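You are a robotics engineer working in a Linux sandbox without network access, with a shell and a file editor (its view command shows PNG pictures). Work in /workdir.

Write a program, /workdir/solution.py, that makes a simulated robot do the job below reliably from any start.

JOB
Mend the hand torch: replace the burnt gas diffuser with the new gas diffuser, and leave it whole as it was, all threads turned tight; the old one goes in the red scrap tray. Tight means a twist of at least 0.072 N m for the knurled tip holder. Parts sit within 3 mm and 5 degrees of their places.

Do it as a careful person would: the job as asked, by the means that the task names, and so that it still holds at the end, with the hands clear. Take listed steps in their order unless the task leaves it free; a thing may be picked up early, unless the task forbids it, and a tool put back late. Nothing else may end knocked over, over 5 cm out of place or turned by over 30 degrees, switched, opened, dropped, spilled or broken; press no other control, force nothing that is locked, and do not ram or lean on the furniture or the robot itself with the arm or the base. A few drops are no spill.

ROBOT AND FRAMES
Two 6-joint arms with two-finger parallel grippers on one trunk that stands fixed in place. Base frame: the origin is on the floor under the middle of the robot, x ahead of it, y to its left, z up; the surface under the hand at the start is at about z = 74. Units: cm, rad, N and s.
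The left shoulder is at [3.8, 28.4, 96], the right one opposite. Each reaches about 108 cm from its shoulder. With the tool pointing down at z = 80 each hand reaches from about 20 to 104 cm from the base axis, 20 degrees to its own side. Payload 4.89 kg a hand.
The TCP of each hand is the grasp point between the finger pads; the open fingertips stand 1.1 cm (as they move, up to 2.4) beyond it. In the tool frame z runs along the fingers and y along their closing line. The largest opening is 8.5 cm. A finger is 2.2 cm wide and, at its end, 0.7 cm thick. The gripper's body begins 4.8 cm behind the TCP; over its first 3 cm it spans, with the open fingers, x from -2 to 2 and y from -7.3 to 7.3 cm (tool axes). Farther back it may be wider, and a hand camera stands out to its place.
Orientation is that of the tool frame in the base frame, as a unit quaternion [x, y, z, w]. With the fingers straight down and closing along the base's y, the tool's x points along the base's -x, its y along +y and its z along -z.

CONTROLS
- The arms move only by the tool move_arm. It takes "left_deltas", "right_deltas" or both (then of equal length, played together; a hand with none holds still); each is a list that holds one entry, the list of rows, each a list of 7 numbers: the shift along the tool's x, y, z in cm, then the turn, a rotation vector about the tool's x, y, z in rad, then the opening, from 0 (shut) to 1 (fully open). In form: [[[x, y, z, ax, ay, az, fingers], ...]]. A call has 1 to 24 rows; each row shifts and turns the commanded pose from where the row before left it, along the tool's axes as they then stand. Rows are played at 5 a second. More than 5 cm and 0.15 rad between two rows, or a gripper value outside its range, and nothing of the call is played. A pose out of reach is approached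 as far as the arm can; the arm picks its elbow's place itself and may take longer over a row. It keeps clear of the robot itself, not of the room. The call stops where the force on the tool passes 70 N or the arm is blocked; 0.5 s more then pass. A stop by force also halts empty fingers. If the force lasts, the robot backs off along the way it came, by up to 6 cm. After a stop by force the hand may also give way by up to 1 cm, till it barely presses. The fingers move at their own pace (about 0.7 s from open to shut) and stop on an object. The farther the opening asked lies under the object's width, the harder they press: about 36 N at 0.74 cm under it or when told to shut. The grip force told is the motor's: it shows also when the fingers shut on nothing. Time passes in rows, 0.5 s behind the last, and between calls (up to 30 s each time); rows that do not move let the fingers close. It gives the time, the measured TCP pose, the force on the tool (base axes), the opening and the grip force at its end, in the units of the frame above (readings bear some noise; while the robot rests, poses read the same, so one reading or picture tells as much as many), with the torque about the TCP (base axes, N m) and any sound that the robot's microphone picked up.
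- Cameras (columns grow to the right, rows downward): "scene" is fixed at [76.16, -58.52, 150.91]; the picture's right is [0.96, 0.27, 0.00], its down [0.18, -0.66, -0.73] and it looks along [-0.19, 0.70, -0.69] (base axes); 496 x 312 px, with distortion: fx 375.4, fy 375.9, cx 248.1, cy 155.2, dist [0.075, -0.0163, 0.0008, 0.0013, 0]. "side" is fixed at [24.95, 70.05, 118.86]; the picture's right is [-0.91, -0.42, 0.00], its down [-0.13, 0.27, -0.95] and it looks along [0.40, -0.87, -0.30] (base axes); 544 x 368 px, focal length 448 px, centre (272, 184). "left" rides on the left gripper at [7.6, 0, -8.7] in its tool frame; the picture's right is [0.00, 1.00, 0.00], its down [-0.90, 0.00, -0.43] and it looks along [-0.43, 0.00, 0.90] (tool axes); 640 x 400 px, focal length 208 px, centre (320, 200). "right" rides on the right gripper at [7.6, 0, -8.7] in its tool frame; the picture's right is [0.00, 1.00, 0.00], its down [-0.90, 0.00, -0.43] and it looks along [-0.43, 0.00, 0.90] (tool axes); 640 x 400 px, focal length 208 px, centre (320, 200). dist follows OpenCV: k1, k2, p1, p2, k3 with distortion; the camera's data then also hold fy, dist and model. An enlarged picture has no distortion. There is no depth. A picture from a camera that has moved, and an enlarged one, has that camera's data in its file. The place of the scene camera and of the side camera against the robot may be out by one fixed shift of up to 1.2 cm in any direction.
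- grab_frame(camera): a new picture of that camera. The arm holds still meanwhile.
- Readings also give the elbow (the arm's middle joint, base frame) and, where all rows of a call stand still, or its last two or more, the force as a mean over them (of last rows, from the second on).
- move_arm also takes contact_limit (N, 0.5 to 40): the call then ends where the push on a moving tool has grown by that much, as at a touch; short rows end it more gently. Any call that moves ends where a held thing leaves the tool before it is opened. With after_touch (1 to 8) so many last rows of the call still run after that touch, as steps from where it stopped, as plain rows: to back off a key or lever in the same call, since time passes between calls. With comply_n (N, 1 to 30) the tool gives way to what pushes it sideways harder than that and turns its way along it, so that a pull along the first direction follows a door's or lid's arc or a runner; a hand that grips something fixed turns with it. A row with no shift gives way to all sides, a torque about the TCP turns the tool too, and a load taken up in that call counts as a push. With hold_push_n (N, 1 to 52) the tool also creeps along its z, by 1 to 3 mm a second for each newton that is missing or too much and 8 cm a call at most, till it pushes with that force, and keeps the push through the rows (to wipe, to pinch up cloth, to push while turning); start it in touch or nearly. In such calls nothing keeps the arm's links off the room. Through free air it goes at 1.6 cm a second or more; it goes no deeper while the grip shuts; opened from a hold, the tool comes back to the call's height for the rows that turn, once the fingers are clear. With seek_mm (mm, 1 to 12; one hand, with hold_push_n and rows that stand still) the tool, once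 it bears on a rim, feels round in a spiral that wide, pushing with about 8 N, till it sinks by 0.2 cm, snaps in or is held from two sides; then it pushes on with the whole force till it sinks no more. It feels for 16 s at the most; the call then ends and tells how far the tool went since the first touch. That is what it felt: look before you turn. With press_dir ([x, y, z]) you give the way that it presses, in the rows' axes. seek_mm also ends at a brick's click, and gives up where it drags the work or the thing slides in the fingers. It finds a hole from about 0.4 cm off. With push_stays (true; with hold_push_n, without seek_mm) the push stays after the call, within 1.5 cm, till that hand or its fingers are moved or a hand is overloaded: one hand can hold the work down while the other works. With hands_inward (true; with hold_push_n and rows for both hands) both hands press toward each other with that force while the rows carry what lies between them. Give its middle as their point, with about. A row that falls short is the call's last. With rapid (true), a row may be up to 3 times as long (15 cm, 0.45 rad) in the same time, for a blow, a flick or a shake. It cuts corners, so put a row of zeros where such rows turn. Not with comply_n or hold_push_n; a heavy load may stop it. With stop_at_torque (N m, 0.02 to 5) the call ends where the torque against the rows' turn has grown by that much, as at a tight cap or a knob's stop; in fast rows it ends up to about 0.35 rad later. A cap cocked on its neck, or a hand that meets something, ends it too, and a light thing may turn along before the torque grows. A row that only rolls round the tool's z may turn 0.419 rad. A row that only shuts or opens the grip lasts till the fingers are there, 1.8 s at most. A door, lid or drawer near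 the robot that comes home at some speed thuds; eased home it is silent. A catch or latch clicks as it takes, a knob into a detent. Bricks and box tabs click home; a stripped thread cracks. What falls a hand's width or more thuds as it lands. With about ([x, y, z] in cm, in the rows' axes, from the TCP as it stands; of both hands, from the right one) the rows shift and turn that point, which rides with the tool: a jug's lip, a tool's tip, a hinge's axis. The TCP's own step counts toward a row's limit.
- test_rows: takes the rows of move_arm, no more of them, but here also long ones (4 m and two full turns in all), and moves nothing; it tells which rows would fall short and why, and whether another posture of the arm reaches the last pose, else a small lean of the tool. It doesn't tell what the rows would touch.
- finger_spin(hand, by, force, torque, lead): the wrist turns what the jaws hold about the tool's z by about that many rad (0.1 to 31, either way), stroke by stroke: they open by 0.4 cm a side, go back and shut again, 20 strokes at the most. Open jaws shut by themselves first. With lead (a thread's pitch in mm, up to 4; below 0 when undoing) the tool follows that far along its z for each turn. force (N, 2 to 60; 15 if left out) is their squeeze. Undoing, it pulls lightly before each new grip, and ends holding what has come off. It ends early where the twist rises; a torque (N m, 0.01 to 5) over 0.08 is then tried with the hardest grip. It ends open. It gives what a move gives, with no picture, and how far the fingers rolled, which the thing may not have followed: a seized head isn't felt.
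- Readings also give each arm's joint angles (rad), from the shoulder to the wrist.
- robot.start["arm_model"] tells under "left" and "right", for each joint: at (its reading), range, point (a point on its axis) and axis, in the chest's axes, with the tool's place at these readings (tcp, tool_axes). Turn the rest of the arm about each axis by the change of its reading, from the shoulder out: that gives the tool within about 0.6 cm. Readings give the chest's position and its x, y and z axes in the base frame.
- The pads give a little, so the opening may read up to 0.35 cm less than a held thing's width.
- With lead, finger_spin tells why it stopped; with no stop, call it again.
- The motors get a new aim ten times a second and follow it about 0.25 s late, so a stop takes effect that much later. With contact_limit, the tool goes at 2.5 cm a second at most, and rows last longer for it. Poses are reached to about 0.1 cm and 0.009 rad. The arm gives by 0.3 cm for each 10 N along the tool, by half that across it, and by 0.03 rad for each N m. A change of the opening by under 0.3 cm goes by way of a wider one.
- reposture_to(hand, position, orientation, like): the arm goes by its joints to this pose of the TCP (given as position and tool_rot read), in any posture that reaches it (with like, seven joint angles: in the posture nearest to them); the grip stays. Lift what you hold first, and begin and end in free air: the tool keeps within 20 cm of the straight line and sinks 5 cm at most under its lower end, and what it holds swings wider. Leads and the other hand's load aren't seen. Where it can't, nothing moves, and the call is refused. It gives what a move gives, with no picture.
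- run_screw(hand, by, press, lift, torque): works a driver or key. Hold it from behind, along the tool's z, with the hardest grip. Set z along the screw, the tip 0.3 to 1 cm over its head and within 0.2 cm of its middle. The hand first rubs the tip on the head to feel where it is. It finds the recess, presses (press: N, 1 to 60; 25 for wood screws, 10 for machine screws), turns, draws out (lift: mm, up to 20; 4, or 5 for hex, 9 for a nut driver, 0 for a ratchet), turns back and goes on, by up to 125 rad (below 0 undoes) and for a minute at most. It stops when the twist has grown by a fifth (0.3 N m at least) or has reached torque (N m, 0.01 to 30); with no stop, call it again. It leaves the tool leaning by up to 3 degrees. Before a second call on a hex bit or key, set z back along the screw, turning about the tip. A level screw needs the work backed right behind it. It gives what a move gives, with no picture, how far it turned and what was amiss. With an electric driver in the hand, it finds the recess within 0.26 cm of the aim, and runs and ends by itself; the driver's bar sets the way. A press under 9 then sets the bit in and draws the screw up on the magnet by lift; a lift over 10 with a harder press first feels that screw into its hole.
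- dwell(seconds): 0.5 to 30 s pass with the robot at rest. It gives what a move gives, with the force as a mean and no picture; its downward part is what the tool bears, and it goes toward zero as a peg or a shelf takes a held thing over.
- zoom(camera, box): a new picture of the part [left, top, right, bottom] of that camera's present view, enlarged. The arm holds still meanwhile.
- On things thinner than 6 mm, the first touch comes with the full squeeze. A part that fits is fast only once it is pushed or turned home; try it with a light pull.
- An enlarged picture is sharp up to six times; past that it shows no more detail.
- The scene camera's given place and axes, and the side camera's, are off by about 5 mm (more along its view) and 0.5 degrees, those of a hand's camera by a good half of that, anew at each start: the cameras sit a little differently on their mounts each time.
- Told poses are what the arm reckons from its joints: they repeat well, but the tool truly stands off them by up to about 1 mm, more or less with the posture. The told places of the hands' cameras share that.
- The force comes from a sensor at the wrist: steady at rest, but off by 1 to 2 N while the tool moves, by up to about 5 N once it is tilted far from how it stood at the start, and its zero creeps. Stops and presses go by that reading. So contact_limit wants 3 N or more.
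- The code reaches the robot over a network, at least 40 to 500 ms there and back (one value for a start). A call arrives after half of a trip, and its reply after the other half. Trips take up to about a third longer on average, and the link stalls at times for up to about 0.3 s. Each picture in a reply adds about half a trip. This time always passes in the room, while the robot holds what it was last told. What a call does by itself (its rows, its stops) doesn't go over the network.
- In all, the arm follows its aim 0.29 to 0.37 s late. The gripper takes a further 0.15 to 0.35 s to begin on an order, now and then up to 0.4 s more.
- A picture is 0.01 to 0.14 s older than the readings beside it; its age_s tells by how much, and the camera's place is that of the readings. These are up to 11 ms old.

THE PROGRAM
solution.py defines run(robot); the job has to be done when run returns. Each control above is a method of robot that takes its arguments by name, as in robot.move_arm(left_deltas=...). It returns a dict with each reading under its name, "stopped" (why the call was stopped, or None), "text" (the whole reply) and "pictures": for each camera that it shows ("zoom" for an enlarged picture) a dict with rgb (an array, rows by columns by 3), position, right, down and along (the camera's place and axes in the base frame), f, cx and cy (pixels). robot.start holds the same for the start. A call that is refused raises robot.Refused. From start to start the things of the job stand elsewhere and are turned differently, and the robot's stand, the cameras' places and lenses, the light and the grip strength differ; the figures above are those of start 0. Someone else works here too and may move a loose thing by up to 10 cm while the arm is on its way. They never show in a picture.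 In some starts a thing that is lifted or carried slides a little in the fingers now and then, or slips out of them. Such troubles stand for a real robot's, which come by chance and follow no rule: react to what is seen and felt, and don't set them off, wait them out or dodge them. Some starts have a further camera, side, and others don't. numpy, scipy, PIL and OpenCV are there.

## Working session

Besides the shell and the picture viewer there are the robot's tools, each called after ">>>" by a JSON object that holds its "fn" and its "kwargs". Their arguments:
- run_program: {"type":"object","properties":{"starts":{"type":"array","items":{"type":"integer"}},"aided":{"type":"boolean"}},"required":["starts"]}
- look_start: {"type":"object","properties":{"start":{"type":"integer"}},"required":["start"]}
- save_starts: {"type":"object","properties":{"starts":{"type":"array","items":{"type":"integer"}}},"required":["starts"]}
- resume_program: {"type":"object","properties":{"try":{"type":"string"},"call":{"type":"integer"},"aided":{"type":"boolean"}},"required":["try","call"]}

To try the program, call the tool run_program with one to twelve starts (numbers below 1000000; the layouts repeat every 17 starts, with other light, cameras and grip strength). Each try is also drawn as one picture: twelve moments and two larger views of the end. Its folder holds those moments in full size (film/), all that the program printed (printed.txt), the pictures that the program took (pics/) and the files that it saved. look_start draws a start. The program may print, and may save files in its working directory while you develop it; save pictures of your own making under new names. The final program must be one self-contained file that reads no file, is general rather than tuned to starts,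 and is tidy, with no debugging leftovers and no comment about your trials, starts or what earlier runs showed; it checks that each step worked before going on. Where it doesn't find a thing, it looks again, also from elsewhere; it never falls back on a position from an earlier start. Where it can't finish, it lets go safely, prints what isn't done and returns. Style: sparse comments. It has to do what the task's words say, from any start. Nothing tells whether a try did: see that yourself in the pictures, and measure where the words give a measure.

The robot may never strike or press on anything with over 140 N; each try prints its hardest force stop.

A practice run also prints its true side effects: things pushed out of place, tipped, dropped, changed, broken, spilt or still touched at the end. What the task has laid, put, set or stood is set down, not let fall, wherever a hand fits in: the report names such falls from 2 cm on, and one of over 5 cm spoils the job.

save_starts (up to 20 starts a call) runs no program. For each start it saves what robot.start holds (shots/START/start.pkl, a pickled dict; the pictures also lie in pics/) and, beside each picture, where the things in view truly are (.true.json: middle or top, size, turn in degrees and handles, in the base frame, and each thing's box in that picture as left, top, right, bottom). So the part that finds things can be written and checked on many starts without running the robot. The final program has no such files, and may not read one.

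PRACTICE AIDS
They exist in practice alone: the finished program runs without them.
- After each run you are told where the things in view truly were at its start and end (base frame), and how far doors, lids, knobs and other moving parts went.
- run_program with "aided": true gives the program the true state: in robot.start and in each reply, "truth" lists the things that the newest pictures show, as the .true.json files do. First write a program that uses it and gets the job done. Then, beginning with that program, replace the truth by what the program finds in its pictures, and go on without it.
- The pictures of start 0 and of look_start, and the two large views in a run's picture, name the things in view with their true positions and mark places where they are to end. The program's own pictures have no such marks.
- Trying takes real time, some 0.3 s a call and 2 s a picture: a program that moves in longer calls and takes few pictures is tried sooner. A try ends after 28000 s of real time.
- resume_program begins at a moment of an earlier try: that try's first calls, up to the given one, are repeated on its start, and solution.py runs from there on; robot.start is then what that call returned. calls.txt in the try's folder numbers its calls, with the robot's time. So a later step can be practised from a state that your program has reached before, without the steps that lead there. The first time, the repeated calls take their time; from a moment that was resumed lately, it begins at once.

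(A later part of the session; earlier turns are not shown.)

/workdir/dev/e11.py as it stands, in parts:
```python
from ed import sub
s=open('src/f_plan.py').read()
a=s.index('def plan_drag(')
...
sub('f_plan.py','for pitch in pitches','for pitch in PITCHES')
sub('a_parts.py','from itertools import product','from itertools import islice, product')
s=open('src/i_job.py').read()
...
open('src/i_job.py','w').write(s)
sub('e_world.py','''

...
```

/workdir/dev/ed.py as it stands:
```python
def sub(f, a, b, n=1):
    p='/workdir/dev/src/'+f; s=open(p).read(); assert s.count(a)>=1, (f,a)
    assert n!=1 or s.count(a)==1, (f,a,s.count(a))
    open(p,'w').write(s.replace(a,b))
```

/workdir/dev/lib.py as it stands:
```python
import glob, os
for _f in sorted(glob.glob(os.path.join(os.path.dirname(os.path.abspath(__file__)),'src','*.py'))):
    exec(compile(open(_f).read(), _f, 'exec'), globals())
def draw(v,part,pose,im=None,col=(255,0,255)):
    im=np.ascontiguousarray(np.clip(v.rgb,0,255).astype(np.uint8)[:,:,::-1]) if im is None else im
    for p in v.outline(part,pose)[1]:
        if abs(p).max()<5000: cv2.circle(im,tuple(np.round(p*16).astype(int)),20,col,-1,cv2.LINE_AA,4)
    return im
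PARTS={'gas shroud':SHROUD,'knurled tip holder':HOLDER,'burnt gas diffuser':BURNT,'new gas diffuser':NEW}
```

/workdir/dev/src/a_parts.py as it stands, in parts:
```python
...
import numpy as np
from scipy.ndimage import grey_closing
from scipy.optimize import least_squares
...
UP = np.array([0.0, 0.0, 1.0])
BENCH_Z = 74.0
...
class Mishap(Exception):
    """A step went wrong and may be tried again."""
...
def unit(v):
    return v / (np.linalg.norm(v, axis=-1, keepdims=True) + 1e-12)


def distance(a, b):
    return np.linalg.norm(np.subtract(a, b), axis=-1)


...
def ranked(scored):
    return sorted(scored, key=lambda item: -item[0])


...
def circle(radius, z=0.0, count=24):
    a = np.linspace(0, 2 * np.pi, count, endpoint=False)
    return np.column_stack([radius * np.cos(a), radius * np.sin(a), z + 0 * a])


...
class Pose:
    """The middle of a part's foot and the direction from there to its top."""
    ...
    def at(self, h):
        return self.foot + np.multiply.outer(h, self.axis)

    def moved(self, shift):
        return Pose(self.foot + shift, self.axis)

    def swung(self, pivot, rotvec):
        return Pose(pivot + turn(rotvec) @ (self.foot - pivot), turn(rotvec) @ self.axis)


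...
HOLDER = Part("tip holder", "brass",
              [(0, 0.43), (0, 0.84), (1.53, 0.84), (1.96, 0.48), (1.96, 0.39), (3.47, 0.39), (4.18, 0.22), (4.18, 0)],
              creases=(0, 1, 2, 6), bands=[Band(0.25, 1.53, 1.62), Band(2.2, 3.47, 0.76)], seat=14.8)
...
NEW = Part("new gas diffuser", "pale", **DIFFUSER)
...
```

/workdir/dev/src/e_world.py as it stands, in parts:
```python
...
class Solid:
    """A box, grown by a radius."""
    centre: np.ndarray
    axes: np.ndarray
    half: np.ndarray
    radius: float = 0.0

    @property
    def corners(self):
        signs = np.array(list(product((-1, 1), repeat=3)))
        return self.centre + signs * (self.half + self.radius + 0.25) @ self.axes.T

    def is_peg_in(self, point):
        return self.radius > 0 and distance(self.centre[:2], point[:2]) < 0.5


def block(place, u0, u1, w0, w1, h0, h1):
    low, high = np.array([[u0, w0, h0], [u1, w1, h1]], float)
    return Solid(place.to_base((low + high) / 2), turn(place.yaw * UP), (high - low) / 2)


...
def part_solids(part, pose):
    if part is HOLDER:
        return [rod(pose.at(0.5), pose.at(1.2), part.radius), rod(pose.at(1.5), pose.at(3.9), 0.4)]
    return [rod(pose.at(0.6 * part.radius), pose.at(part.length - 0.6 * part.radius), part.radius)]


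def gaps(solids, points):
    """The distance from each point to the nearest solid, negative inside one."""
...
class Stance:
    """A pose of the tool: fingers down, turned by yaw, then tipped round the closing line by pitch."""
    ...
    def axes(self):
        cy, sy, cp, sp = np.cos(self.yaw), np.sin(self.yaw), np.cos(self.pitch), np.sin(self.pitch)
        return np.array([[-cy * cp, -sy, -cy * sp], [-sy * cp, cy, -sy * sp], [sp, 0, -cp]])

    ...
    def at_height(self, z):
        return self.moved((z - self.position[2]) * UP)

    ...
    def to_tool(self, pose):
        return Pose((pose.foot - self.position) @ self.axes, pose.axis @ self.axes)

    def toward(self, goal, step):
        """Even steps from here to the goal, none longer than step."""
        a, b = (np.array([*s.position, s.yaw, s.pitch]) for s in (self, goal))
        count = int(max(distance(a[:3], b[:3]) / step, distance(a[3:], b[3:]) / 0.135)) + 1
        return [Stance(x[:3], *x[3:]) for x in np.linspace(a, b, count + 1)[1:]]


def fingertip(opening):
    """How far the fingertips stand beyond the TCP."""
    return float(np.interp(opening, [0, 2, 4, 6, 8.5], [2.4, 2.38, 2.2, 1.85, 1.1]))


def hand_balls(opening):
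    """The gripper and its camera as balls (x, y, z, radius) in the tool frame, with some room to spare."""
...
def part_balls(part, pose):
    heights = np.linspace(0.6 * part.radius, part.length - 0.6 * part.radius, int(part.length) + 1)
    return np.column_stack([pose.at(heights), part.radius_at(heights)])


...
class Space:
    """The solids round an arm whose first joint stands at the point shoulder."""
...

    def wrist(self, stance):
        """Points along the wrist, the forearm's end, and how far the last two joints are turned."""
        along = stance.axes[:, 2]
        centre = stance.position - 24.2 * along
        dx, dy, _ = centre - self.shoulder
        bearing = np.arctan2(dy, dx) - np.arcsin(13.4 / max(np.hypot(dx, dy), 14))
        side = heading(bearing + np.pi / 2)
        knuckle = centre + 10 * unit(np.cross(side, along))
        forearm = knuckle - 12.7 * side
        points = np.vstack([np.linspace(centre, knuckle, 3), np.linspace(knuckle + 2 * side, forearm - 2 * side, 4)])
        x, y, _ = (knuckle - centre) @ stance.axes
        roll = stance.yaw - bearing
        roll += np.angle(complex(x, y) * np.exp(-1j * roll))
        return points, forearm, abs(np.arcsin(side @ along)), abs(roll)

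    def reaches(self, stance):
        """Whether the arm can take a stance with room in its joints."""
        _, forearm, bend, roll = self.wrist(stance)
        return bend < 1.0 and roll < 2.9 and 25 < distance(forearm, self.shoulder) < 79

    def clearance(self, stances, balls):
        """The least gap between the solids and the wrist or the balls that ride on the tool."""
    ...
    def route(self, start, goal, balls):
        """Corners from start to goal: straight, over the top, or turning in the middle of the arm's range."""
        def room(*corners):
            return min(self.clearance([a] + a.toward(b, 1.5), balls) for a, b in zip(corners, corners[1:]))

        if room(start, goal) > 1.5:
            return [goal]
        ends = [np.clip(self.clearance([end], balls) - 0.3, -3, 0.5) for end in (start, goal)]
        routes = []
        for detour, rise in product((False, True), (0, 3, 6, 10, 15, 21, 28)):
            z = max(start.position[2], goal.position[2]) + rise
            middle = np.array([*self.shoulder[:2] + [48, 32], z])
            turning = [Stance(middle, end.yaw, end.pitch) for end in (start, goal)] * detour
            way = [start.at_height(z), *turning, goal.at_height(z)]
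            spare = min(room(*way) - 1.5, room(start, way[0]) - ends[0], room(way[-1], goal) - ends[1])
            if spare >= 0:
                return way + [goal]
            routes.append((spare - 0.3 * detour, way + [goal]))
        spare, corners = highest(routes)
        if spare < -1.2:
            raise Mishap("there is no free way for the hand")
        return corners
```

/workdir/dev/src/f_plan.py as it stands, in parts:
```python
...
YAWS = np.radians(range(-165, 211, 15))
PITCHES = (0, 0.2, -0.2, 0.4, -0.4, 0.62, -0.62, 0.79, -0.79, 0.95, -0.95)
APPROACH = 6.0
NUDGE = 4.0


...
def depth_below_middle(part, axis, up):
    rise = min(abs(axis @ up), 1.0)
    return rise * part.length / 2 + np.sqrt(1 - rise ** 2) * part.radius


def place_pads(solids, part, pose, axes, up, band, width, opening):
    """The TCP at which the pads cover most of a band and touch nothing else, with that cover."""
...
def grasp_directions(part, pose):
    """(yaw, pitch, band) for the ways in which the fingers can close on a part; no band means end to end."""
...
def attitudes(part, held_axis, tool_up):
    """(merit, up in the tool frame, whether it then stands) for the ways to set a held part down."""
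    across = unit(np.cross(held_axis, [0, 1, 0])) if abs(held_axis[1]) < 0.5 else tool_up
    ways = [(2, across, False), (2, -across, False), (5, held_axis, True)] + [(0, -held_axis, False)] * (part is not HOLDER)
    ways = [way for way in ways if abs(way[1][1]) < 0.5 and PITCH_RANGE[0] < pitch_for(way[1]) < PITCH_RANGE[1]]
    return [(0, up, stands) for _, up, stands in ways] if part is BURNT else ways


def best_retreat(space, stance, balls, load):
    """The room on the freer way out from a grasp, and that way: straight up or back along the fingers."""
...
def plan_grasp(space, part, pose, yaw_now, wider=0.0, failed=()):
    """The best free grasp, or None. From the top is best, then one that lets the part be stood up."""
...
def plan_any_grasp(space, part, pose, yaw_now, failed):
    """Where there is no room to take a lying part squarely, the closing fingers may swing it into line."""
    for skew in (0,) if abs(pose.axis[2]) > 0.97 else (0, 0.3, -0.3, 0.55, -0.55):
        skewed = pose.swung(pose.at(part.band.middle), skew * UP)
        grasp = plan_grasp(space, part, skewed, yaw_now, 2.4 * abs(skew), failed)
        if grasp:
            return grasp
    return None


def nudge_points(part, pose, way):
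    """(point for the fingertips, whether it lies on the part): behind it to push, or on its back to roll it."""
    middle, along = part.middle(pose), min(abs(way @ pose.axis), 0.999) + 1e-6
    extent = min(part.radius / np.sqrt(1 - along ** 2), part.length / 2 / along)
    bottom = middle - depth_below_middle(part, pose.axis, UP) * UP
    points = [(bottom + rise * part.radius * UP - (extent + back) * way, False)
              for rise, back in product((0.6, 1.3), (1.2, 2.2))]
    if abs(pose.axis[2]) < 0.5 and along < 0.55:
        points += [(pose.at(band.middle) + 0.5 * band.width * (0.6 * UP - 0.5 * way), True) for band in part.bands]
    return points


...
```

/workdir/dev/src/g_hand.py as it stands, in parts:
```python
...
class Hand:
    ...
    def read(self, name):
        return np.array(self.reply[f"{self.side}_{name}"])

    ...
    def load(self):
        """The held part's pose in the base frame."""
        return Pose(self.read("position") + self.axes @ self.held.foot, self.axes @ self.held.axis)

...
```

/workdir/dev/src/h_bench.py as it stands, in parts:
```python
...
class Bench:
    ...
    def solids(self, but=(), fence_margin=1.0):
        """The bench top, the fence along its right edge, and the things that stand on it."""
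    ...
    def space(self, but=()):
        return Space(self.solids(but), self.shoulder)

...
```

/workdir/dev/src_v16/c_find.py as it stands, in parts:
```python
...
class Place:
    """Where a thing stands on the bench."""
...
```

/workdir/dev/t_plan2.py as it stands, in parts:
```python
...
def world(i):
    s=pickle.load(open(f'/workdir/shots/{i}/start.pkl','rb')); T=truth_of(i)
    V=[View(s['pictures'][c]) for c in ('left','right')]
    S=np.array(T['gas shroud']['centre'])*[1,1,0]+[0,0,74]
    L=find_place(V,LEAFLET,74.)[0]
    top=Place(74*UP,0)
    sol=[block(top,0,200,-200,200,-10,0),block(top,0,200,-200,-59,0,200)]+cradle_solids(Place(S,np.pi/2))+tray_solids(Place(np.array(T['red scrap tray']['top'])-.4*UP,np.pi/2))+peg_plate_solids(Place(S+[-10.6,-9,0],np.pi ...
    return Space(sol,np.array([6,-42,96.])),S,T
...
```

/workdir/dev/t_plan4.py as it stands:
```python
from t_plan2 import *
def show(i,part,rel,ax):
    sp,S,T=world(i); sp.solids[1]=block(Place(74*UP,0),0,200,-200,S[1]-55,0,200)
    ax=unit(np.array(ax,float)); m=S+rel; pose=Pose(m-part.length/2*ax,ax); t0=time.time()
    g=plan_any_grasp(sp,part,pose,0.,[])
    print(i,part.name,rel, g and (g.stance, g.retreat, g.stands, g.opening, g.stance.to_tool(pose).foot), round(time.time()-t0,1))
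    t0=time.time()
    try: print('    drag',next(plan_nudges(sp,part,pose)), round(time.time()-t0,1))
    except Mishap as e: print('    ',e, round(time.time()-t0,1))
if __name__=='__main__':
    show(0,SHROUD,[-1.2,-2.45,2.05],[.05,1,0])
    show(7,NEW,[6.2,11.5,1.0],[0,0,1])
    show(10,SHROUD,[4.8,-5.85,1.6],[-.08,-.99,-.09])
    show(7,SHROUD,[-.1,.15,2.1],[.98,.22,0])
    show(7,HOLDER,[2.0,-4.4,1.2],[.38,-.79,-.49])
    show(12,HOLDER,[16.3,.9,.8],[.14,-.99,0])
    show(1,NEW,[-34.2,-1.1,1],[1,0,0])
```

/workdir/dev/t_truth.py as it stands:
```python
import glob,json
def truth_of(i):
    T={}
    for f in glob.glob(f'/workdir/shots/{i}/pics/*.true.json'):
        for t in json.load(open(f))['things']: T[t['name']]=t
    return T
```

```bash
cd /workdir/dev; cat ds.py; cp -r src src_v17a; python3 - <<'E'
from ed import sub
sub('e_world.py','''    def wrist(self, stance):''','''    @property
    def snug(self):
        """The same without the room to spare round the things on the bench."""
        things = [Solid(solid.centre, solid.axes, solid.half, solid.radius - 0.35) for solid in self.solids[2:]]
        return Space(self.solids[:2] + things, self.shoulder)

    def wrist(self, stance):''')
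sub('f_plan.py','''    for skew in (0,) if abs(pose.axis[2]) > 0.97 else (0, 0.3, -0.3, 0.55, -0.55):
        skewed = pose.swung(pose.at(part.band.middle), skew * UP)
        grasp = plan_grasp(space, part, skewed, yaw_now, 2.4 * abs(skew), failed)''','''    skews = (0,) if abs(pose.axis[2]) > 0.97 else (0, 0.3, -0.3, 0.55, -0.55)
    for room, skew in product((space, space.snug), skews):
        skewed = pose.swung(pose.at(part.band.middle), skew * UP)
        grasp = plan_grasp(room, part, skewed, yaw_now, 2.4 * abs(skew), failed)''')
E
time python3 t_plan4.py
```

```text
import pickle, cv2, numpy as np, glob
np.set_printoptions(precision=3, suppress=True, linewidth=200)
from mont import mont
def load(run):
    D=pickle.load(open(f'/workdir/runs/{run}/data.pkl','rb'))
    for d in D:
        d['pic']['rgb']=cv2.imdecode(d.pop('jpg'),1)
    return D
def bgr(d): return np.ascontiguousarray(d['pic']['rgb'][:,:,::-1])
def lab(im,t):
    im=im.copy(); cv2.putText(im,t,(3,24),0,0.9,(0,255,255),2); return im
0 gas shroud [-1.2, -2.45, 2.05] (Stance(position=array([64.151, -5.427, 77.304]), yaw=np.float64(1.5208379310729538), pitch=-0.4), array([-0.019, -0.389,  0.921]), False, 4.359999999999999, array([1.428, 0.   , 0.758])) 1.9
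    drag (Stance(position=array([61.141,  1.161, 77.977]), yaw=np.float64(0.5235987755982988), pitch=-0.79), array([ 2.   , -3.464,  0.   ])) 1.9
7 new gas diffuser [6.2, 11.5, 1.0] None 6.7
     the fingers find no room round the new gas diffuser 2.2
10 gas shroud [4.8, -5.85, 1.6] None 11.5
    drag (Stance(position=array([ 69.835, -17.885,  77.171]), yaw=np.float64(-2.0943951023931953), pitch=0.79), array([0., 4., 0.])) 2.3
7 gas shroud [-0.1, 0.15, 2.1] (Stance(position=array([72.41 , -0.521, 77.201]), yaw=np.float64(0.22082876972934834), pitch=-0.79), array([-0.693, -0.156,  0.704]), False, 4.359999999999999, array([1.441, 0.   , 0.111])) 0.4
    drag (Stance(position=array([79.044, -2.884, 78.027]), yaw=np.float64(1.5707963267948966), pitch=-0.79), array([-3.464,  2.   ,  0.   ])) 2.8
7 tip holder [2.0, -4.4, 1.2] (Stance(position=array([78.213, -5.882, 76.923]), yaw=np.float64(2.0191390084715106), pitch=-0.2), array([0., 0., 1.]), False, 2.3600000000000003, array([-3.26 ,  0.   ,  1.378])) 0.7
    drag (Stance(position=array([76.999, -3.538, 78.864]), yaw=np.float64(1.0471975511965976), pitch=-0.62), array([-2.   , -3.464,  0.   ])) 1.5
12 tip holder [16.3, 0.9, 0.8] None 1.7
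    drag (Stance(position=array([91.787,  1.656, 77.878]), yaw=np.float64(-2.0943951023931953), pitch=0.62), array([-4.,  0.,  0.])) 0.4
1 new gas diffuser [-34.2, -1.1, 1] (Stance(position=array([27.841, -6.1  , 76.649]), yaw=np.float64(0.0), pitch=0.79), array([0., 0., 1.]), True, 3.55, array([ 0.617, -0.   ,  2.965])) 0.1
    drag (Stance(position=array([28.339, -4.321, 77.179]), yaw=np.float64(-1.5707963267948966), pitch=0.2), array([-3.464, -2.   ,  0.   ])) 0.0
real	0m41.981s
user	0m41.562s
sys	0m1.084s
```

```bash
cd /workdir/dev; cat t_dbg.py; cat > t_dbg2.py <<'E'
from t_plan2 import *
def dbg(i,part,rel,ax,yaws):
    sp,S,T=world(i); sp.solids[1]=block(Place(74*UP,0),0,200,-200,S[1]-55,0,200)
    print('leaflet',sp.solids[-1].centre, S)
    sp=sp.snug
    ax=unit(np.array(ax,float)); m=S+rel; pose=Pose(m-part.length/2*ax,ax)
    near=[s for s in sp.solids if gaps([s],m)<7]
    print('gap of part', gaps(sp.solids[-1:],m))
    for yaw,pitch,band in grasp_directions(part,pose):
        if min(abs(yaw-y) for y in yaws)>0.1: continue
        st=Stance(m,yaw,pitch)
        for merit,up,stands in attitudes(part,pose.axis@st.axes,st.axes[2]):
            w=band.width if band else part.length
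            pos,cover=place_pads(near,part,pose,st.axes,up,band,w,w+.7)
            s=Stance(pos,yaw,pitch); balls=np.vstack([hand_balls(w+.7),hand_balls(w)])
            cl=[round(Space([x],sp.shoulder).clearance([s],balls),2) for x in sp.solids]
            print(round(yaw,2),pitch,'reach',sp.reaches(st),'up',up,'cover',round(cover,2),'clear',min(cl),np.argmin(cl),'retreat',best_retreat(sp,s,balls,part_balls(part,s.to_tool(pose)))[0])
dbg(7,NEW,[6.2,11.5,1.0],[0,0,1],[0])
dbg(12,HOLDER,[16.3,.9,.8],[.14,-.99,0],[0.14,0.14+np.pi,.14-np.pi])
E
python3 t_dbg2.py
```

```text
from t_plan2 import *
sp,S,T=world(7); m=S+[6.2,11.5,1.0]; pose=Pose(m-UP,UP); print(S,sp.solids[-1])
for yaw,pitch in ((0,-.2),(0,-.4),(.26,-.2),(.52,-.2),(-.26,-.2),(np.pi,.4),(np.pi+.26,.4),(np.pi,.2)):
    st=Stance(m+1.7*UP,yaw,pitch); b=hand_balls(2.65); P=st.position+b[:,:3]@st.axes.T
    g=np.array([gaps([s],P)-b[:,3] for s in sp.solids[1:]]); i,j=np.unravel_index(g.argmin(),g.shape)
    print(round(yaw,2),pitch,'reach',sp.reaches(st),round(distance(sp.wrist(st)[1],sp.shoulder),1),'gap',g.min().round(2),'solid',(sp.solids[1+i].centre-S).round(1),'ball',b[j])
leaflet [94.736 -1.134 84.617] [75.5  0.  74. ]
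gap of part 1.8860576210778386
0.0 0 reach False up [ 0.  0. -1.] cover 1.57 clear 0.27 0 retreat -inf
0.0 0.2 reach False up [ 0.199  0.    -0.98 ] cover 1.65 clear -inf 0 retreat -inf
0.0 -0.2 reach True up [-0.199  0.    -0.98 ] cover 1.57 clear -0.05 9 retreat -0.04830759804007112
0.0 0.4 reach False up [ 0.389  0.    -0.921] cover 1.65 clear -inf 0 retreat -inf
0.0 -0.4 reach True up [-0.389  0.    -0.921] cover 1.57 clear -0.04 4 retreat -0.043321287407649844
0.0 0.62 reach False up [ 0.581  0.    -0.814] cover 1.65 clear -inf 0 retreat -inf
0.0 -0.62 reach True up [ 0.814  0.    -0.581] cover 1.02 clear -2.03 13 retreat -2.0274133323565247
0.0 -0.62 reach True up [-0.581  0.    -0.814] cover 1.65 clear -1.36 13 retreat -1.355151313578956
0.0 0.79 reach False up [-0.704  0.    -0.71 ] cover 1.02 clear -inf 0 retreat -inf
0.0 0.79 reach False up [ 0.71   0.    -0.704] cover 1.57 clear -inf 0 retreat -inf
0.0 -0.79 reach True up [ 0.704  0.    -0.71 ] cover 1.02 clear -2.84 13 retreat -2.84390599309032
0.0 -0.79 reach True up [-0.71   0.    -0.704] cover 1.57 clear -2.54 13 retreat -2.5442296302165075
0.0 0.95 reach False up [-0.582  0.    -0.813] cover 1.18 clear -inf 0 retreat -inf
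0.0 0.95 reach False up [ 0.813  0.    -0.582] cover 1.65 clear -inf 0 retreat -inf
0.0 -0.95 reach True up [ 0.582  0.    -0.813] cover 1.18 clear -2.78 13 retreat -2.7800386673897464
leaflet [104.438  -9.538  84.617] [75.5  0.  74. ]
gap of part 1.3063639998789864
-3.0 0 reach False up [ 0.  0. -1.] cover 0.8 clear -inf 0 retreat -inf
-3.0 0.2 reach False up [ 0.199  0.    -0.98 ] cover 0.53 clear -1.07 9 retreat -1.0699458399857802
-3.0 -0.2 reach False up [-0.199  0.    -0.98 ] cover 0.8 clear -inf 0 retreat -inf
-3.0 0.4 reach False up [ 0.389  0.    -0.921] cover 0.44 clear -2.46 9 retreat -2.4568089663716046
-3.0 -0.4 reach False up [-0.389  0.    -0.921] cover 0.8 clear -inf 0 retreat -inf
-3.0 0.62 reach False up [ 0.581  0.    -0.814] cover 0.36 clear -3.26 9 retreat -3.263724694164684
-3.0 -0.62 reach False up [-0.581  0.    -0.814] cover 0.8 clear -inf 0 retreat -inf
-3.0 0.79 reach False up [ 0.71   0.    -0.704] cover 0.44 clear -4.39 9 retreat -4.388859336733512
-3.0 -0.79 reach False up [-0.71   0.    -0.704] cover 0.8 clear -inf 0 retreat -inf
-3.0 0.95 reach False up [ 0.813  0.    -0.582] cover 0.62 clear -4.06 9 retreat -4.060508160558506
0.14 0 reach False up [ 0.  0. -1.] cover 0.8 clear -inf 0 retreat -inf
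0.14 0.2 reach False up [ 0.199  0.    -0.98 ] cover 0.8 clear -inf 0 retreat -inf
0.14 -0.2 reach False up [-0.199  0.    -0.98 ] cover 0.53 clear -1.07 9 retreat -1.0699458399857802
0.14 0.4 reach False up [ 0.389  0.    -0.921] cover 0.8 clear -inf 0 retreat -inf
0.14 -0.4 reach True up [-0.389  0.    -0.921] cover 0.44 clear -2.46 9 retreat -2.4568089663716064
0.14 0.62 reach False up [ 0.581  0.    -0.814] cover 0.8 clear -inf 0 retreat -inf
0.14 -0.62 reach True up [-0.581  0.    -0.814] cover 0.36 clear -3.26 9 retreat -3.263724694164687
0.14 0.79 reach False up [ 0.71   0.    -0.704] cover 0.8 clear -inf 0 retreat -inf
0.14 -0.79 reach True up [-0.71   0.    -0.704] cover 0.44 clear -4.39 9 retreat -4.388859336733516
0.14 0.95 reach False up [ 0.813  0.    -0.582] cover 0.8 clear -inf 0 retreat -inf
3.28 0 reach False up [ 0.  0. -1.] cover 0.8 clear -inf 0 retreat -inf
3.28 0.2 reach False up [ 0.199  0.    -0.98 ] cover 0.53 clear -1.07 9 retreat -1.0699458399857802
3.28 -0.2 reach False up [-0.199  0.    -0.98 ] cover 0.8 clear -inf 0 retreat -inf
3.28 0.4 reach False up [ 0.389  0.    -0.921] cover 0.44 clear -2.46 9 retreat -2.4568089663716064
3.28 -0.4 reach False up [-0.389  0.    -0.921] cover 0.8 clear -inf 0 retreat -inf
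3.28 0.62 reach False up [ 0.581  0.    -0.814] cover 0.36 clear -3.26 9 retreat -3.2637246941646865
3.28 -0.62 reach False up [-0.581  0.    -0.814] cover 0.8 clear -inf 0 retreat -inf
3.28 0.79 reach False up [ 0.71   0.    -0.704] cover 0.44 clear -4.39 9 retreat -4.388859336733514
3.28 -0.79 reach False up [-0.71   0.    -0.704] cover 0.8 clear -inf 0 retreat -inf
3.28 0.95 reach False up [ 0.813  0.    -0.582] cover 0.62 clear -4.06 9 retreat -4.060508160558509
```

```bash
cd /workdir/dev; python3 t_dbg.py; python3 - <<'E'
import pickle, numpy as np
np.set_printoptions(precision=2,suppress=True)
s=pickle.load(open('/workdir/shots/0/start.pkl','rb'))
m=s['arm_model']['right']
for k in m: print(k, np.array(m[k]))
E
grep -h "short\|reach" ../runs/*/printed.txt | cut -c1-220 | sort | uniq -c | sort -rn | head
```

```text
[75.5  0.  74. ] Solid(centre=array([94.736, -1.134, 84.617]), axes=array([[ 0.895,  0.032,  0.446],
       [-0.029,  0.999, -0.014],
       [-0.446,  0.   ,  0.895]]), half=array([ 6.  , 21.  , 14.85]), radius=0.2)
0 -0.2 reach True 78.0 gap 0.1 solid [19.2 -1.1 10.6] ball [-0.72  -1.705  1.942  0.38 ]
0 -0.4 reach True 74.7 gap -0.22 solid [ 0.  15.   3.9] ball [ 0.5    5.009 -4.982  1.25 ]
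0.26 -0.2 reach True 77.4 gap -0.67 solid [ 0.  15.   3.9] ball [ 0.5    5.009 -4.982  1.25 ]
0.52 -0.2 reach True 77.1 gap -1.57 solid [ 0.  15.   3.9] ball [ 0.5    5.009 -4.982  1.25 ]
-0.26 -0.2 reach True 78.8 gap -0.23 solid [0. 5. 5.] ball [ 0.5   -5.865 -7.05   1.25 ]
3.14 0.4 reach True 74.7 gap -0.63 solid [ 0.  14.2  5.2] ball [-4.3  0.  -9.3  2.3]
3.4 0.4 reach False 73.6 gap -1.53 solid [ 0.  15.   3.9] ball [-0.5   -5.009 -4.982  1.25 ]
3.14 0.2 reach True 78.0 gap -1.06 solid [19.2 -1.1 10.6] ball [  8.5   0.  -10.    2.8]
at [ 0.11 -0.05  0.    1.45  1.41  1.57  0.11]
range [[-2.97  2.97]
 [-1.66  1.95]
 [ 0.    0.  ]
 [ 0.03  2.86]
 [-1.15  4.76]
 [-2.97  2.97]
 [-3.05  3.05]]
point [[  6.   -42.     0.  ]
 [  4.45 -28.29   0.  ]
 [  4.45 -28.29   0.  ]
 [  3.93 -41.53  42.45]
 [ 42.35 -37.18  48.86]
 [ 40.93 -24.56  48.86]
 [ 50.87 -23.44  38.86]]
axis [[ 0.    0.    1.  ]
 [-0.11  0.99  0.  ]
 [ 0.    0.    0.  ]
 [-0.11  0.99  0.  ]
 [ 0.11 -0.99  0.  ]
 [-0.99 -0.11 -0.  ]
 [ 0.   -0.   -1.  ]]
slides [False False False False False False False]
tcp [ 50.87 -23.45  24.66]
tool_axes [[-1.  0. -0.]
 [ 0.  1. -0.]
 [ 0. -0. -1.]]
      1 tray t 211.3 p [55.67 10.13 97.16] e [ 1.97 -1.87 21.16] rv [ 0.004 -0.002  0.008] F [-0.6 -0.3  0.4] M [ 0.05 -0.09  0.  ] o 1.96 g 35.7 None ['right hand out of reach, approached as far as the arm can: row 2 (row 2: th
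```

```bash
cd /workdir/dev; python3 - <<'E'
from ed import sub
s=open('src/f_plan.py').read()
i=s.index('def nudge_points')
s=s[:i]+'''def ways_out(space, part, pose):
    """Level shifts that take a part toward open room without running it into anything; the best first."""
    body, span = part_balls(part, pose), np.arange(-30, 31) / 2
    shifts = np.stack(np.meshgrid(span, span, [0], indexing="ij"), axis=-1)
    low, high = ((gaps(space.beside.solids, body[:, :3] + shifts + lift * UP) - body[:, 3]).min(axis=-1) for lift in (0, 1))
    free, reached = low > min(low[30, 30], 0) - 0.3, high > 4
    cost = 0.5 * distance(pose.foot + shifts[:, :, 0], space.middle)
    for _ in range(40):
        cost += ~reached
        reached = binary_dilation(reached, mask=free)
    ways = []
    for way in circle(0.5, count=12):
        cells = tuple(np.round(30 + 2 * np.outer(way[:2], np.arange(1, 9))).astype(int))
        steps = np.cumprod(free[cells]).sum()
        if steps > 2:
            ways.append((-cost[cells][steps - 1], steps * way))
    return [shift for _, shift in ranked(ways)]


def nudge_points(part, pose, way):
    """(point for the fingertips, their gap to the part): behind it to push, or on its back to roll it."""
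    middle, along = part.middle(pose), min(abs(way @ pose.axis), 0.999) + 1e-6
    extent = min(part.radius / np.sqrt(1 - along ** 2), part.length / 2 / along)
    bottom = middle - depth_below_middle(part, pose.axis, UP) * UP
    points = [(bottom + rise * part.radius * UP - (extent + gap) * way, gap) for rise, gap in product((0.6, 1.3), (1.2, 2.2))]
    if abs(pose.axis[2]) < 0.5 and along < 0.55:
        points += [(pose.at(band.middle) + 0.5 * band.width * (0.6 * UP - 0.5 * way), 0) for band in part.bands]
    return points


def plan_nudges(space, part, pose):
    """Stances for the shut fingers, each with a shift that brings a part out into the open; the best first."""
    balls, itself = hand_balls(0), Space(part_solids(part, pose), space.shoulder)

    def options(shift):
        for (point, gap), pitch, yaw in product(nudge_points(part, pose, unit(shift)), PITCHES, sorted(YAWS[1::2], key=abs)):
            stance = Stance(point, yaw, pitch)
            stance = stance.moved(-stance.axes @ [-1.1 * np.sign(pitch), 0, fingertip(0)])
            descent = [stance.moved(rise * UP) for rise in (0, 1, 2, 4, APPROACH)]
            sweep = shift + 0.5 * gap * unit(shift)
            if space.reaches(stance) and (gap == 0 or itself.clearance(descent, balls) > 0.25):
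                if space.snug.clearance(descent + stance.toward(stance.moved(sweep), 1.0), balls) > 0.25:
                    yield stance, sweep

    for shift in ways_out(space, part, pose):
        yield from islice(options(shift), 1)
    raise Mishap(f"the fingers find no room round the {part.name}")
'''
s=s.replace("NUDGE = 4.0\n","").replace("PITCHES = (0, 0.2, -0.2, 0.4, -0.4, 0.62,","PITCHES = (0, 0.2, -0.2, 0.3, -0.3, 0.4, -0.4, 0.5, -0.5, 0.62,")
open('src/f_plan.py','w').write(s)
sub('a_parts.py','import grey_closing','import binary_dilation, grey_closing')
sub('e_world.py','''    @property
    def beside(self):''','''    @property
    def middle(self):
        """A point on the bench in the middle of the arm's range."""
        return np.array([*self.shoulder[:2] + [48, 32], BENCH_Z])

    @property
    def beside(self):''')
sub('e_world.py','''            middle = np.array([*self.shoulder[:2] + [48, 32], z])
            turning = [Stance(middle, end.yaw, end.pitch) for end in (start, goal)] * detour''','''            turning = [Stance(self.middle, end.yaw, end.pitch).at_height(z) for end in (start, goal)] * detour''')
E
time python3 t_plan4.py
```

```text
0 gas shroud [-1.2, -2.45, 2.05] (Stance(position=array([64.155, -5.351, 77.282]), yaw=np.float64(1.5208379310729538), pitch=-0.3), array([-0.015, -0.295,  0.955]), False, 4.359999999999999, array([1.411, 0.   , 0.854])) 2.8
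    drag (Stance(position=array([61.141,  1.161, 77.977]), yaw=np.float64(0.5235987755982988), pitch=-0.79), array([ 2.55 , -4.417,  0.   ])) 3.4
7 new gas diffuser [6.2, 11.5, 1.0] None 10.7
    drag (Stance(position=array([82.301,  8.32 , 77.845]), yaw=np.float64(0.0), pitch=-0.2), array([0. , 5.1, 0. ])) 0.9
10 gas shroud [4.8, -5.85, 1.6] None 18.4
    drag (Stance(position=array([ 70.3  , -17.079,  77.101]), yaw=np.float64(0.0), pitch=0), array([0. , 5.1, 0. ])) 4.1
7 gas shroud [-0.1, 0.15, 2.1] (Stance(position=array([72.41 , -0.521, 77.201]), yaw=np.float64(0.22082876972934834), pitch=-0.79), array([-0.693, -0.156,  0.704]), False, 4.359999999999999, array([1.441, 0.   , 0.111])) 0.8
    drag (Stance(position=array([79.044, -2.884, 78.027]), yaw=np.float64(1.5707963267948966), pitch=-0.79), array([-4.417,  2.55 ,  0.   ])) 5.4
7 tip holder [2.0, -4.4, 1.2] (Stance(position=array([78.266, -5.992, 76.786]), yaw=np.float64(2.0191390084715106), pitch=-0.3), array([0., 0., 1.]), False, 2.3600000000000003, array([-3.263,  0.   ,  1.602])) 1.3
    drag (Stance(position=array([77.248, -3.291, 78.905]), yaw=np.float64(1.5707963267948966), pitch=-0.5), array([-2.   , -3.464,  0.   ])) 3.9
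12 tip holder [16.3, 0.9, 0.8] None 3.2
    drag (Stance(position=array([92.076,  2.156, 77.925]), yaw=np.float64(-2.0943951023931953), pitch=0.4), array([-4.,  0.,  0.])) 0.8
1 new gas diffuser [-34.2, -1.1, 1] (Stance(position=array([27.841, -6.1  , 76.649]), yaw=np.float64(0.0), pitch=0.79), array([0., 0., 1.]), True, 3.55, array([ 0.617, -0.   ,  2.965])) 0.1
    drag (Stance(position=array([23.498, -6.1  , 77.179]), yaw=np.float64(0.0), pitch=0.2), array([4.6, 0. , 0. ])) 0.1
real	1m5.918s
user	1m3.531s
sys	0m1.343s
```

```bash
cd /workdir/dev; sed -i '$d' t_dbg2.py; sed -i '$d' t_dbg2.py; echo "dbg(10,SHROUD,[4.8,-5.85,1.6],[-.08,-.99,-.09],[-0.08,-0.08+np.pi,-.08-np.pi])" >> t_dbg2.py; python3 t_dbg2.py; ls ../runs/021_start10 | head -30; grep -v "identify\|place" ../runs/021_start10/printed.txt | cut -c1-200 | head -60
```

```text
leaflet [ 83.19  -13.942  84.617] [65.5 -5.  74. ]
gap of part 1.7103985626371734
-3.22 0 reach False up [ 0.  0. -1.] cover 0.8 clear -3.92 28 retreat -3.9151816089907947
-3.22 0.2 reach False up [ 0.199  0.    -0.98 ] cover 0.8 clear -1.24 28 retreat -1.2415700112068468
-3.22 -0.2 reach False up [-0.199  0.    -0.98 ] cover 0.8 clear -6.55 28 retreat -6.553532544626014
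-3.22 0.3 reach False up [ 0.296  0.    -0.955] cover 0.8 clear -0.3 9 retreat -0.2959781509662376
-3.22 -0.3 reach False up [-0.296  0.    -0.955] cover 0.8 clear -7.7 28 retreat -7.697131825034174
-3.22 0.4 reach False up [ 0.389  0.    -0.921] cover 0.8 clear -0.33 11 retreat -0.7199286431610117
-3.22 -0.4 reach False up [-0.389  0.    -0.921] cover 0.8 clear -8.52 28 retreat -8.515454573318387
-3.22 0.5 reach False up [ 0.479  0.    -0.878] cover 0.8 clear -1.07 11 retreat -1.1941333028037597
-3.22 -0.5 reach False up [-0.479  0.    -0.878] cover 0.8 clear -7.64 28 retreat -7.638345245727733
-3.22 0.62 reach False up [ 0.581  0.    -0.814] cover 0.8 clear -1.5 11 retreat -1.5036643598380584
-3.22 -0.62 reach False up [-0.581  0.    -0.814] cover 0.8 clear -7.81 28 retreat -8.119522265700851
-3.22 0.79 reach False up [ 0.71   0.    -0.704] cover 0.8 clear -1.15 11 retreat -1.2215755771005194
-3.22 -0.79 reach False up [-0.71   0.    -0.704] cover 0.8 clear -11.58 28 retreat -11.579188642426134
-3.22 0.95 reach False up [ 0.813  0.    -0.582] cover 0.8 clear 0.01 11 retreat -0.08066145652449008
-0.08 0 reach True up [ 0.  0. -1.] cover 0.8 clear -0.01 2 retreat -0.013506640593445196
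-0.08 0.2 reach True up [ 0.199  0.    -0.98 ] cover 0.8 clear -2.19 28 retreat -2.186366006014118
-0.08 -0.2 reach True up [-0.199  0.    -0.98 ] cover 0.8 clear -0.14 9 retreat -0.1350842546076514
-0.08 0.3 reach True up [ 0.296  0.    -0.955] cover 0.8 clear -3.17 28 retreat -3.1731016050070058
-0.08 -0.3 reach True up [-0.296  0.    -0.955] cover 0.8 clear -0.3 9 retreat -0.29597815096623936
-0.08 0.4 reach True up [ 0.389  0.    -0.921] cover 0.8 clear -4.14 28 retreat -4.143858305030152
-0.08 -0.4 reach True up [-0.389  0.    -0.921] cover 0.8 clear -0.33 11 retreat -0.7199286431609992
-0.08 0.5 reach True up [ 0.479  0.    -0.878] cover 0.8 clear -5.01 28 retreat -5.008511528481199
-0.08 -0.5 reach True up [-0.479  0.    -0.878] cover 0.8 clear -1.07 11 retreat -1.194133302803759
-0.08 0.62 reach True up [ 0.581  0.    -0.814] cover 0.8 clear -7.81 28 retreat -7.8072779113504485
-0.08 -0.62 reach True up [-0.581  0.    -0.814] cover 0.8 clear -1.5 11 retreat -1.503664359838059
-0.08 0.79 reach True up [ 0.71   0.    -0.704] cover 0.8 clear -11.58 28 retreat -11.579188642426134
-0.08 -0.79 reach True up [-0.71   0.    -0.704] cover 0.8 clear -1.15 11 retreat -1.2215755771005194
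-0.08 0.95 reach False up [ 0.813  0.    -0.582] cover 0.8 clear -10.82 28 retreat -inf
3.06 0 reach True up [ 0.  0. -1.] cover 0.8 clear -3.92 28 retreat -3.9151816089907947
3.06 0.2 reach True up [ 0.199  0.    -0.98 ] cover 0.8 clear -1.24 28 retreat -1.2415700112068468
3.06 -0.2 reach True up [-0.199  0.    -0.98 ] cover 0.8 clear -6.55 28 retreat -6.553532544626014
3.06 0.3 reach True up [ 0.296  0.    -0.955] cover 0.8 clear -0.3 9 retreat -0.29597815096623936
3.06 -0.3 reach True up [-0.296  0.    -0.955] cover 0.8 clear -7.7 28 retreat -7.697131825034174
3.06 0.4 reach True up [ 0.389  0.    -0.921] cover 0.8 clear -0.33 11 retreat -0.7199286431609997
3.06 -0.4 reach True up [-0.389  0.    -0.921] cover 0.8 clear -8.52 28 retreat -8.515454573318387
3.06 0.5 reach True up [ 0.479  0.    -0.878] cover 0.8 clear -1.07 11 retreat -1.1941333028037597
3.06 -0.5 reach True up [-0.479  0.    -0.878] cover 0.8 clear -7.64 28 retreat -7.638345245727733
3.06 0.62 reach True up [ 0.581  0.    -0.814] cover 0.8 clear -1.5 11 retreat -1.503664359838059
3.06 -0.62 reach False up [-0.581  0.    -0.814] cover 0.8 clear -7.81 28 retreat -8.119522265700851
3.06 0.79 reach True up [ 0.71   0.    -0.704] cover 0.8 clear -1.15 11 retreat -1.2215755771005194
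3.06 -0.79 reach False up [-0.71   0.    -0.704] cover 0.8 clear -11.58 28 retreat -11.579188642426134
3.06 0.95 reach True up [ 0.813  0.    -0.582] cover 0.8 clear 0.01 11 retreat -0.08066145652449053
calls.txt
d015_id.jpg
d017_id.jpg
d019_id.jpg
d019_tri.jpg
d027_id.jpg
d029_id.jpg
d029_tri.jpg
d035_id.jpg
d037_tri.jpg
d043_id.jpg
d045_tri.jpg
d051_id.jpg
d053_tri.jpg
d059_id.jpg
d061_tri.jpg
d069_id.jpg
d071_tri.jpg
d078_id.jpg
d080_tri.jpg
d086_id.jpg
d088_tri.jpg
d094_id.jpg
d096_tri.jpg
d103_id.jpg
d105_tri.jpg
d111_id.jpg
d113_tri.jpg
d121_id.jpg
d123_tri.jpg
CASE 017_start10 577 gas shroud
[1128 #10]  grip gas shroud False 1.92 0.0 at [65.57 -5.1  90.52] 0.0 -0.0 held 
[1133 #14]   look {'cradle': (65.6, -5.0, 90), 'tray': (53.8, 7.0, 270), 'peg plate': (55.0, -14.0, 90), 'leaflet': (71.6, -13.4, -2)}
[1146 #19]  triangulate gas shroud 0.63 [ 70.35 -10.88  75.75] [-0.07 -0.99 -0.13] truth (array([ 70.3, -10.9,  75.5]), 95)
[1146 #19]  triangulate gas shroud 0.61 [ 70.35 -10.88  75.74] [-0.07 -0.99 -0.14] truth (array([ 70.3, -10.9,  75.5]), 95)
[1146 #19] located gas shroud [ 70.35 -10.88  75.75] [-0.07 -0.99 -0.13]
[1146 #19]  NUDGE [ 70.1  -17.55  77.29] -2.09 0.62 [0. 4. 0.]
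[1188 #29]  triangulate gas shroud 0.35 [ 73.06 -11.29  74.9 ] [-0.18 -0.98  0.01] truth (array([70.5, -7.5, 75.6]), 89)
[1188 #29]  triangulate gas shroud 0.59 [70.59 -7.55 75.7 ] [-0.02 -1.    0.02] truth (array([70.5, -7.5, 75.6]), 89)
[1188 #29] located gas shroud [70.59 -7.55 75.7 ] [-0.02 -1.    0.02]
[1188 #29]  NUDGE [ 70.13 -14.56  77.54] -2.09 0.79 [0. 4. 0.]
[1226 #37]  triangulate gas shroud 0.71 [70.83 -4.44 75.51] [-0.03 -1.    0.  ] truth (array([70.8, -4.4, 75.4]), 90)
[1226 #37] located gas shroud [70.83 -4.44 75.51] [-0.03 -1.    0.  ]
[1226 #37]  NUDGE [ 70.36 -11.45  77.43] -2.09 0.79 [0. 4. 0.]
[1261 #45]  triangulate gas shroud 0.71 [70.89 -1.42 75.35] [-0.03 -1.    0.  ] truth (array([70.8, -1.4, 75.3]), 90)
[1261 #45] located gas shroud [70.89 -1.42 75.35] [-0.03 -1.    0.  ]
[1261 #45]  NUDGE [70.89  4.79 77.2 ] 0.0 0 [-0. -4.  0.]
[1291 #53]  triangulate gas shroud 0.76 [70.84 -4.49 75.37] [-0.02 -1.   -0.  ] truth (array([70.8, -4.5, 75.3]), 90)
[1291 #53] located gas shroud [70.84 -4.49 75.37] [-0.02 -1.   -0.  ]
[1291 #53]  NUDGE [ 70.38 -11.5   77.29] -2.09 0.79 [0. 4. 0.]
[1328 #61]  triangulate gas shroud 0.79 [70.91 -1.24 75.44] [-0.05 -1.   -0.  ] truth (array([70.8, -1.2, 75.3]), 90)
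[1328 #61] located gas shroud [70.91 -1.24 75.44] [-0.05 -1.   -0.  ]
[1328 #61]  NUDGE [70.91  4.96 77.29] 0.0 0 [-0. -4.  0.]
Trouble: the gas shroud is hemmed in.
[1362 #71]  triangulate gas shroud 0.79 [70.86 -4.33 75.38] [-0.03 -1.   -0.  ] truth (array([70.8, -4.3, 75.3]), 90)
[1362 #71] located gas shroud [70.86 -4.33 75.38] [-0.03 -1.   -0.  ]
[1362 #71]  NUDGE [ 70.39 -11.34  77.3 ] -2.09 0.79 [0. 4. 0.]
[1401 #80]  triangulate gas shroud 0.75 [70.92 -1.15 75.37] [-0.05 -1.    0.  ] truth (array([70.8, -1.1, 75.3]), 90)
[1401 #80] located gas shroud [70.92 -1.15 75.37] [-0.05 -1.    0.  ]
[1401 #80]  NUDGE [70.92  5.06 77.21] 0.0 0 [-0. -4.  0.]
[1430 #88]  triangulate gas shroud 0.83 [70.86 -4.29 75.42] [-0.03 -1.    0.  ] truth (array([70.8, -4.3, 75.3]), 90)
[1430 #88] located gas shroud [70.86 -4.29 75.42] [-0.03 -1.    0.  ]
[1430 #88]  NUDGE [ 70.4  -11.3   77.34] -2.09 0.79 [0. 4. 0.]
[1468 #96]  triangulate gas shroud 0.71 [70.91 -1.06 75.35] [-0.05 -1.   -0.  ] truth (array([70.8, -1. , 75.3]), 90)
[1468 #96] located gas shroud [70.91 -1.06 75.35] [-0.05 -1.   -0.  ]
[1468 #96]  NUDGE [70.91  5.14 77.2 ] 0.0 0 [-0. -4.  0.]
[1500 #105]  triangulate gas shroud 0.82 [70.86 -4.18 75.4 ] [-0.03 -1.    0.  ] truth (array([70.8, -4.2, 75.3]), 90)
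[1500 #105] located gas shroud [70.86 -4.18 75.4 ] [-0.03 -1.    0.  ]
[1500 #105]  NUDGE [ 70.39 -11.19  77.31] -2.09 0.79 [0. 4. 0.]
[1537 #113]  triangulate gas shroud 0.73 [70.91 -0.99 75.33] [-0.05 -1.    0.  ] truth (array([70.8, -1. , 75.3]), 90)
[1537 #113] located gas shroud [70.91 -0.99 75.33] [-0.05 -1.    0.  ]
[1537 #113]  NUDGE [70.91  5.22 77.17] 0.0 0 [-0. -4.  0.]
Trouble: the gas shroud is hemmed in.
[1570 #123]  triangulate gas shroud 0.81 [70.84 -4.12 75.39] [-0.02 -1.   -0.  ] truth (array([70.8, -4.1, 75.3]), 90)
[1570 #123] located gas shroud [70.84 -4.12 75.39] [-0.02 -1.   -0.  ]
[1570 #123]  NUDGE [ 70.38 -11.13  77.31] -2.09 0.79 [0. 4. 0.]
[1611 #133]  triangulate gas shroud 0.69 [70.91 -0.88 75.33] [-0.05 -1.    0.  ] truth (array([70.8, -0.9, 75.3]), 90)
[1611 #133]  triangulate gas shroud 0.69 [70.91 -0.88 75.33] [-0.05 -1.   -0.  ] truth (array([70.8, -0.9, 75.3]), 90)
[1611 #133] located gas shroud [70.91 -0.88 75.33] [-0.05 -1.    0.  ]
[1611 #133]  NUDGE [70.91  5.32 77.18] 0.0 0 [-0. -4.  0.]
[1644 #141]  triangulate gas shroud 0.82 [70.87 -4.06 75.42] [-0.02 -1.    0.  ] truth (array([70.8, -4. , 75.3]), 90)
[1644 #141] located gas shroud [70.87 -4.06 75.42] [-0.02 -1.    0.  ]
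[1644 #141]  NUDGE [ 70.4  -11.07  77.33] -2.09 0.79 [0. 4. 0.]
[1682 #150]  triangulate gas shroud 0.77 [70.93 -0.96 75.41] [-0.05 -1.    0.  ] truth (array([70.8, -0.9, 75.3]), 90)
[1682 #150] located gas shroud [70.93 -0.96 75.41] [-0.05 -1.    0.  ]
[1682 #150]  NUDGE [70.93  5.24 77.26] 0.0 0 [-0. -4.  0.]
[1711 #158]  triangulate gas shroud 0.81 [70.86 -4.08 75.42] [-0.03 -1.    0.  ] truth (array([70.8, -4.1, 75.3]), 90)
[1711 #158] located gas shroud [70.86 -4.08 75.42] [-0.03 -1.    0.  ]
[1711 #158]  NUDGE [ 70.4  -11.09  77.34] -2.09 0.79 [0. 4. 0.]
[1749 #166]  triangulate gas shroud 0.76 [70.91 -0.83 75.37] [-0.05 -1.   -0.  ] truth (array([70.8, -0.8, 75.3]), 90)
```

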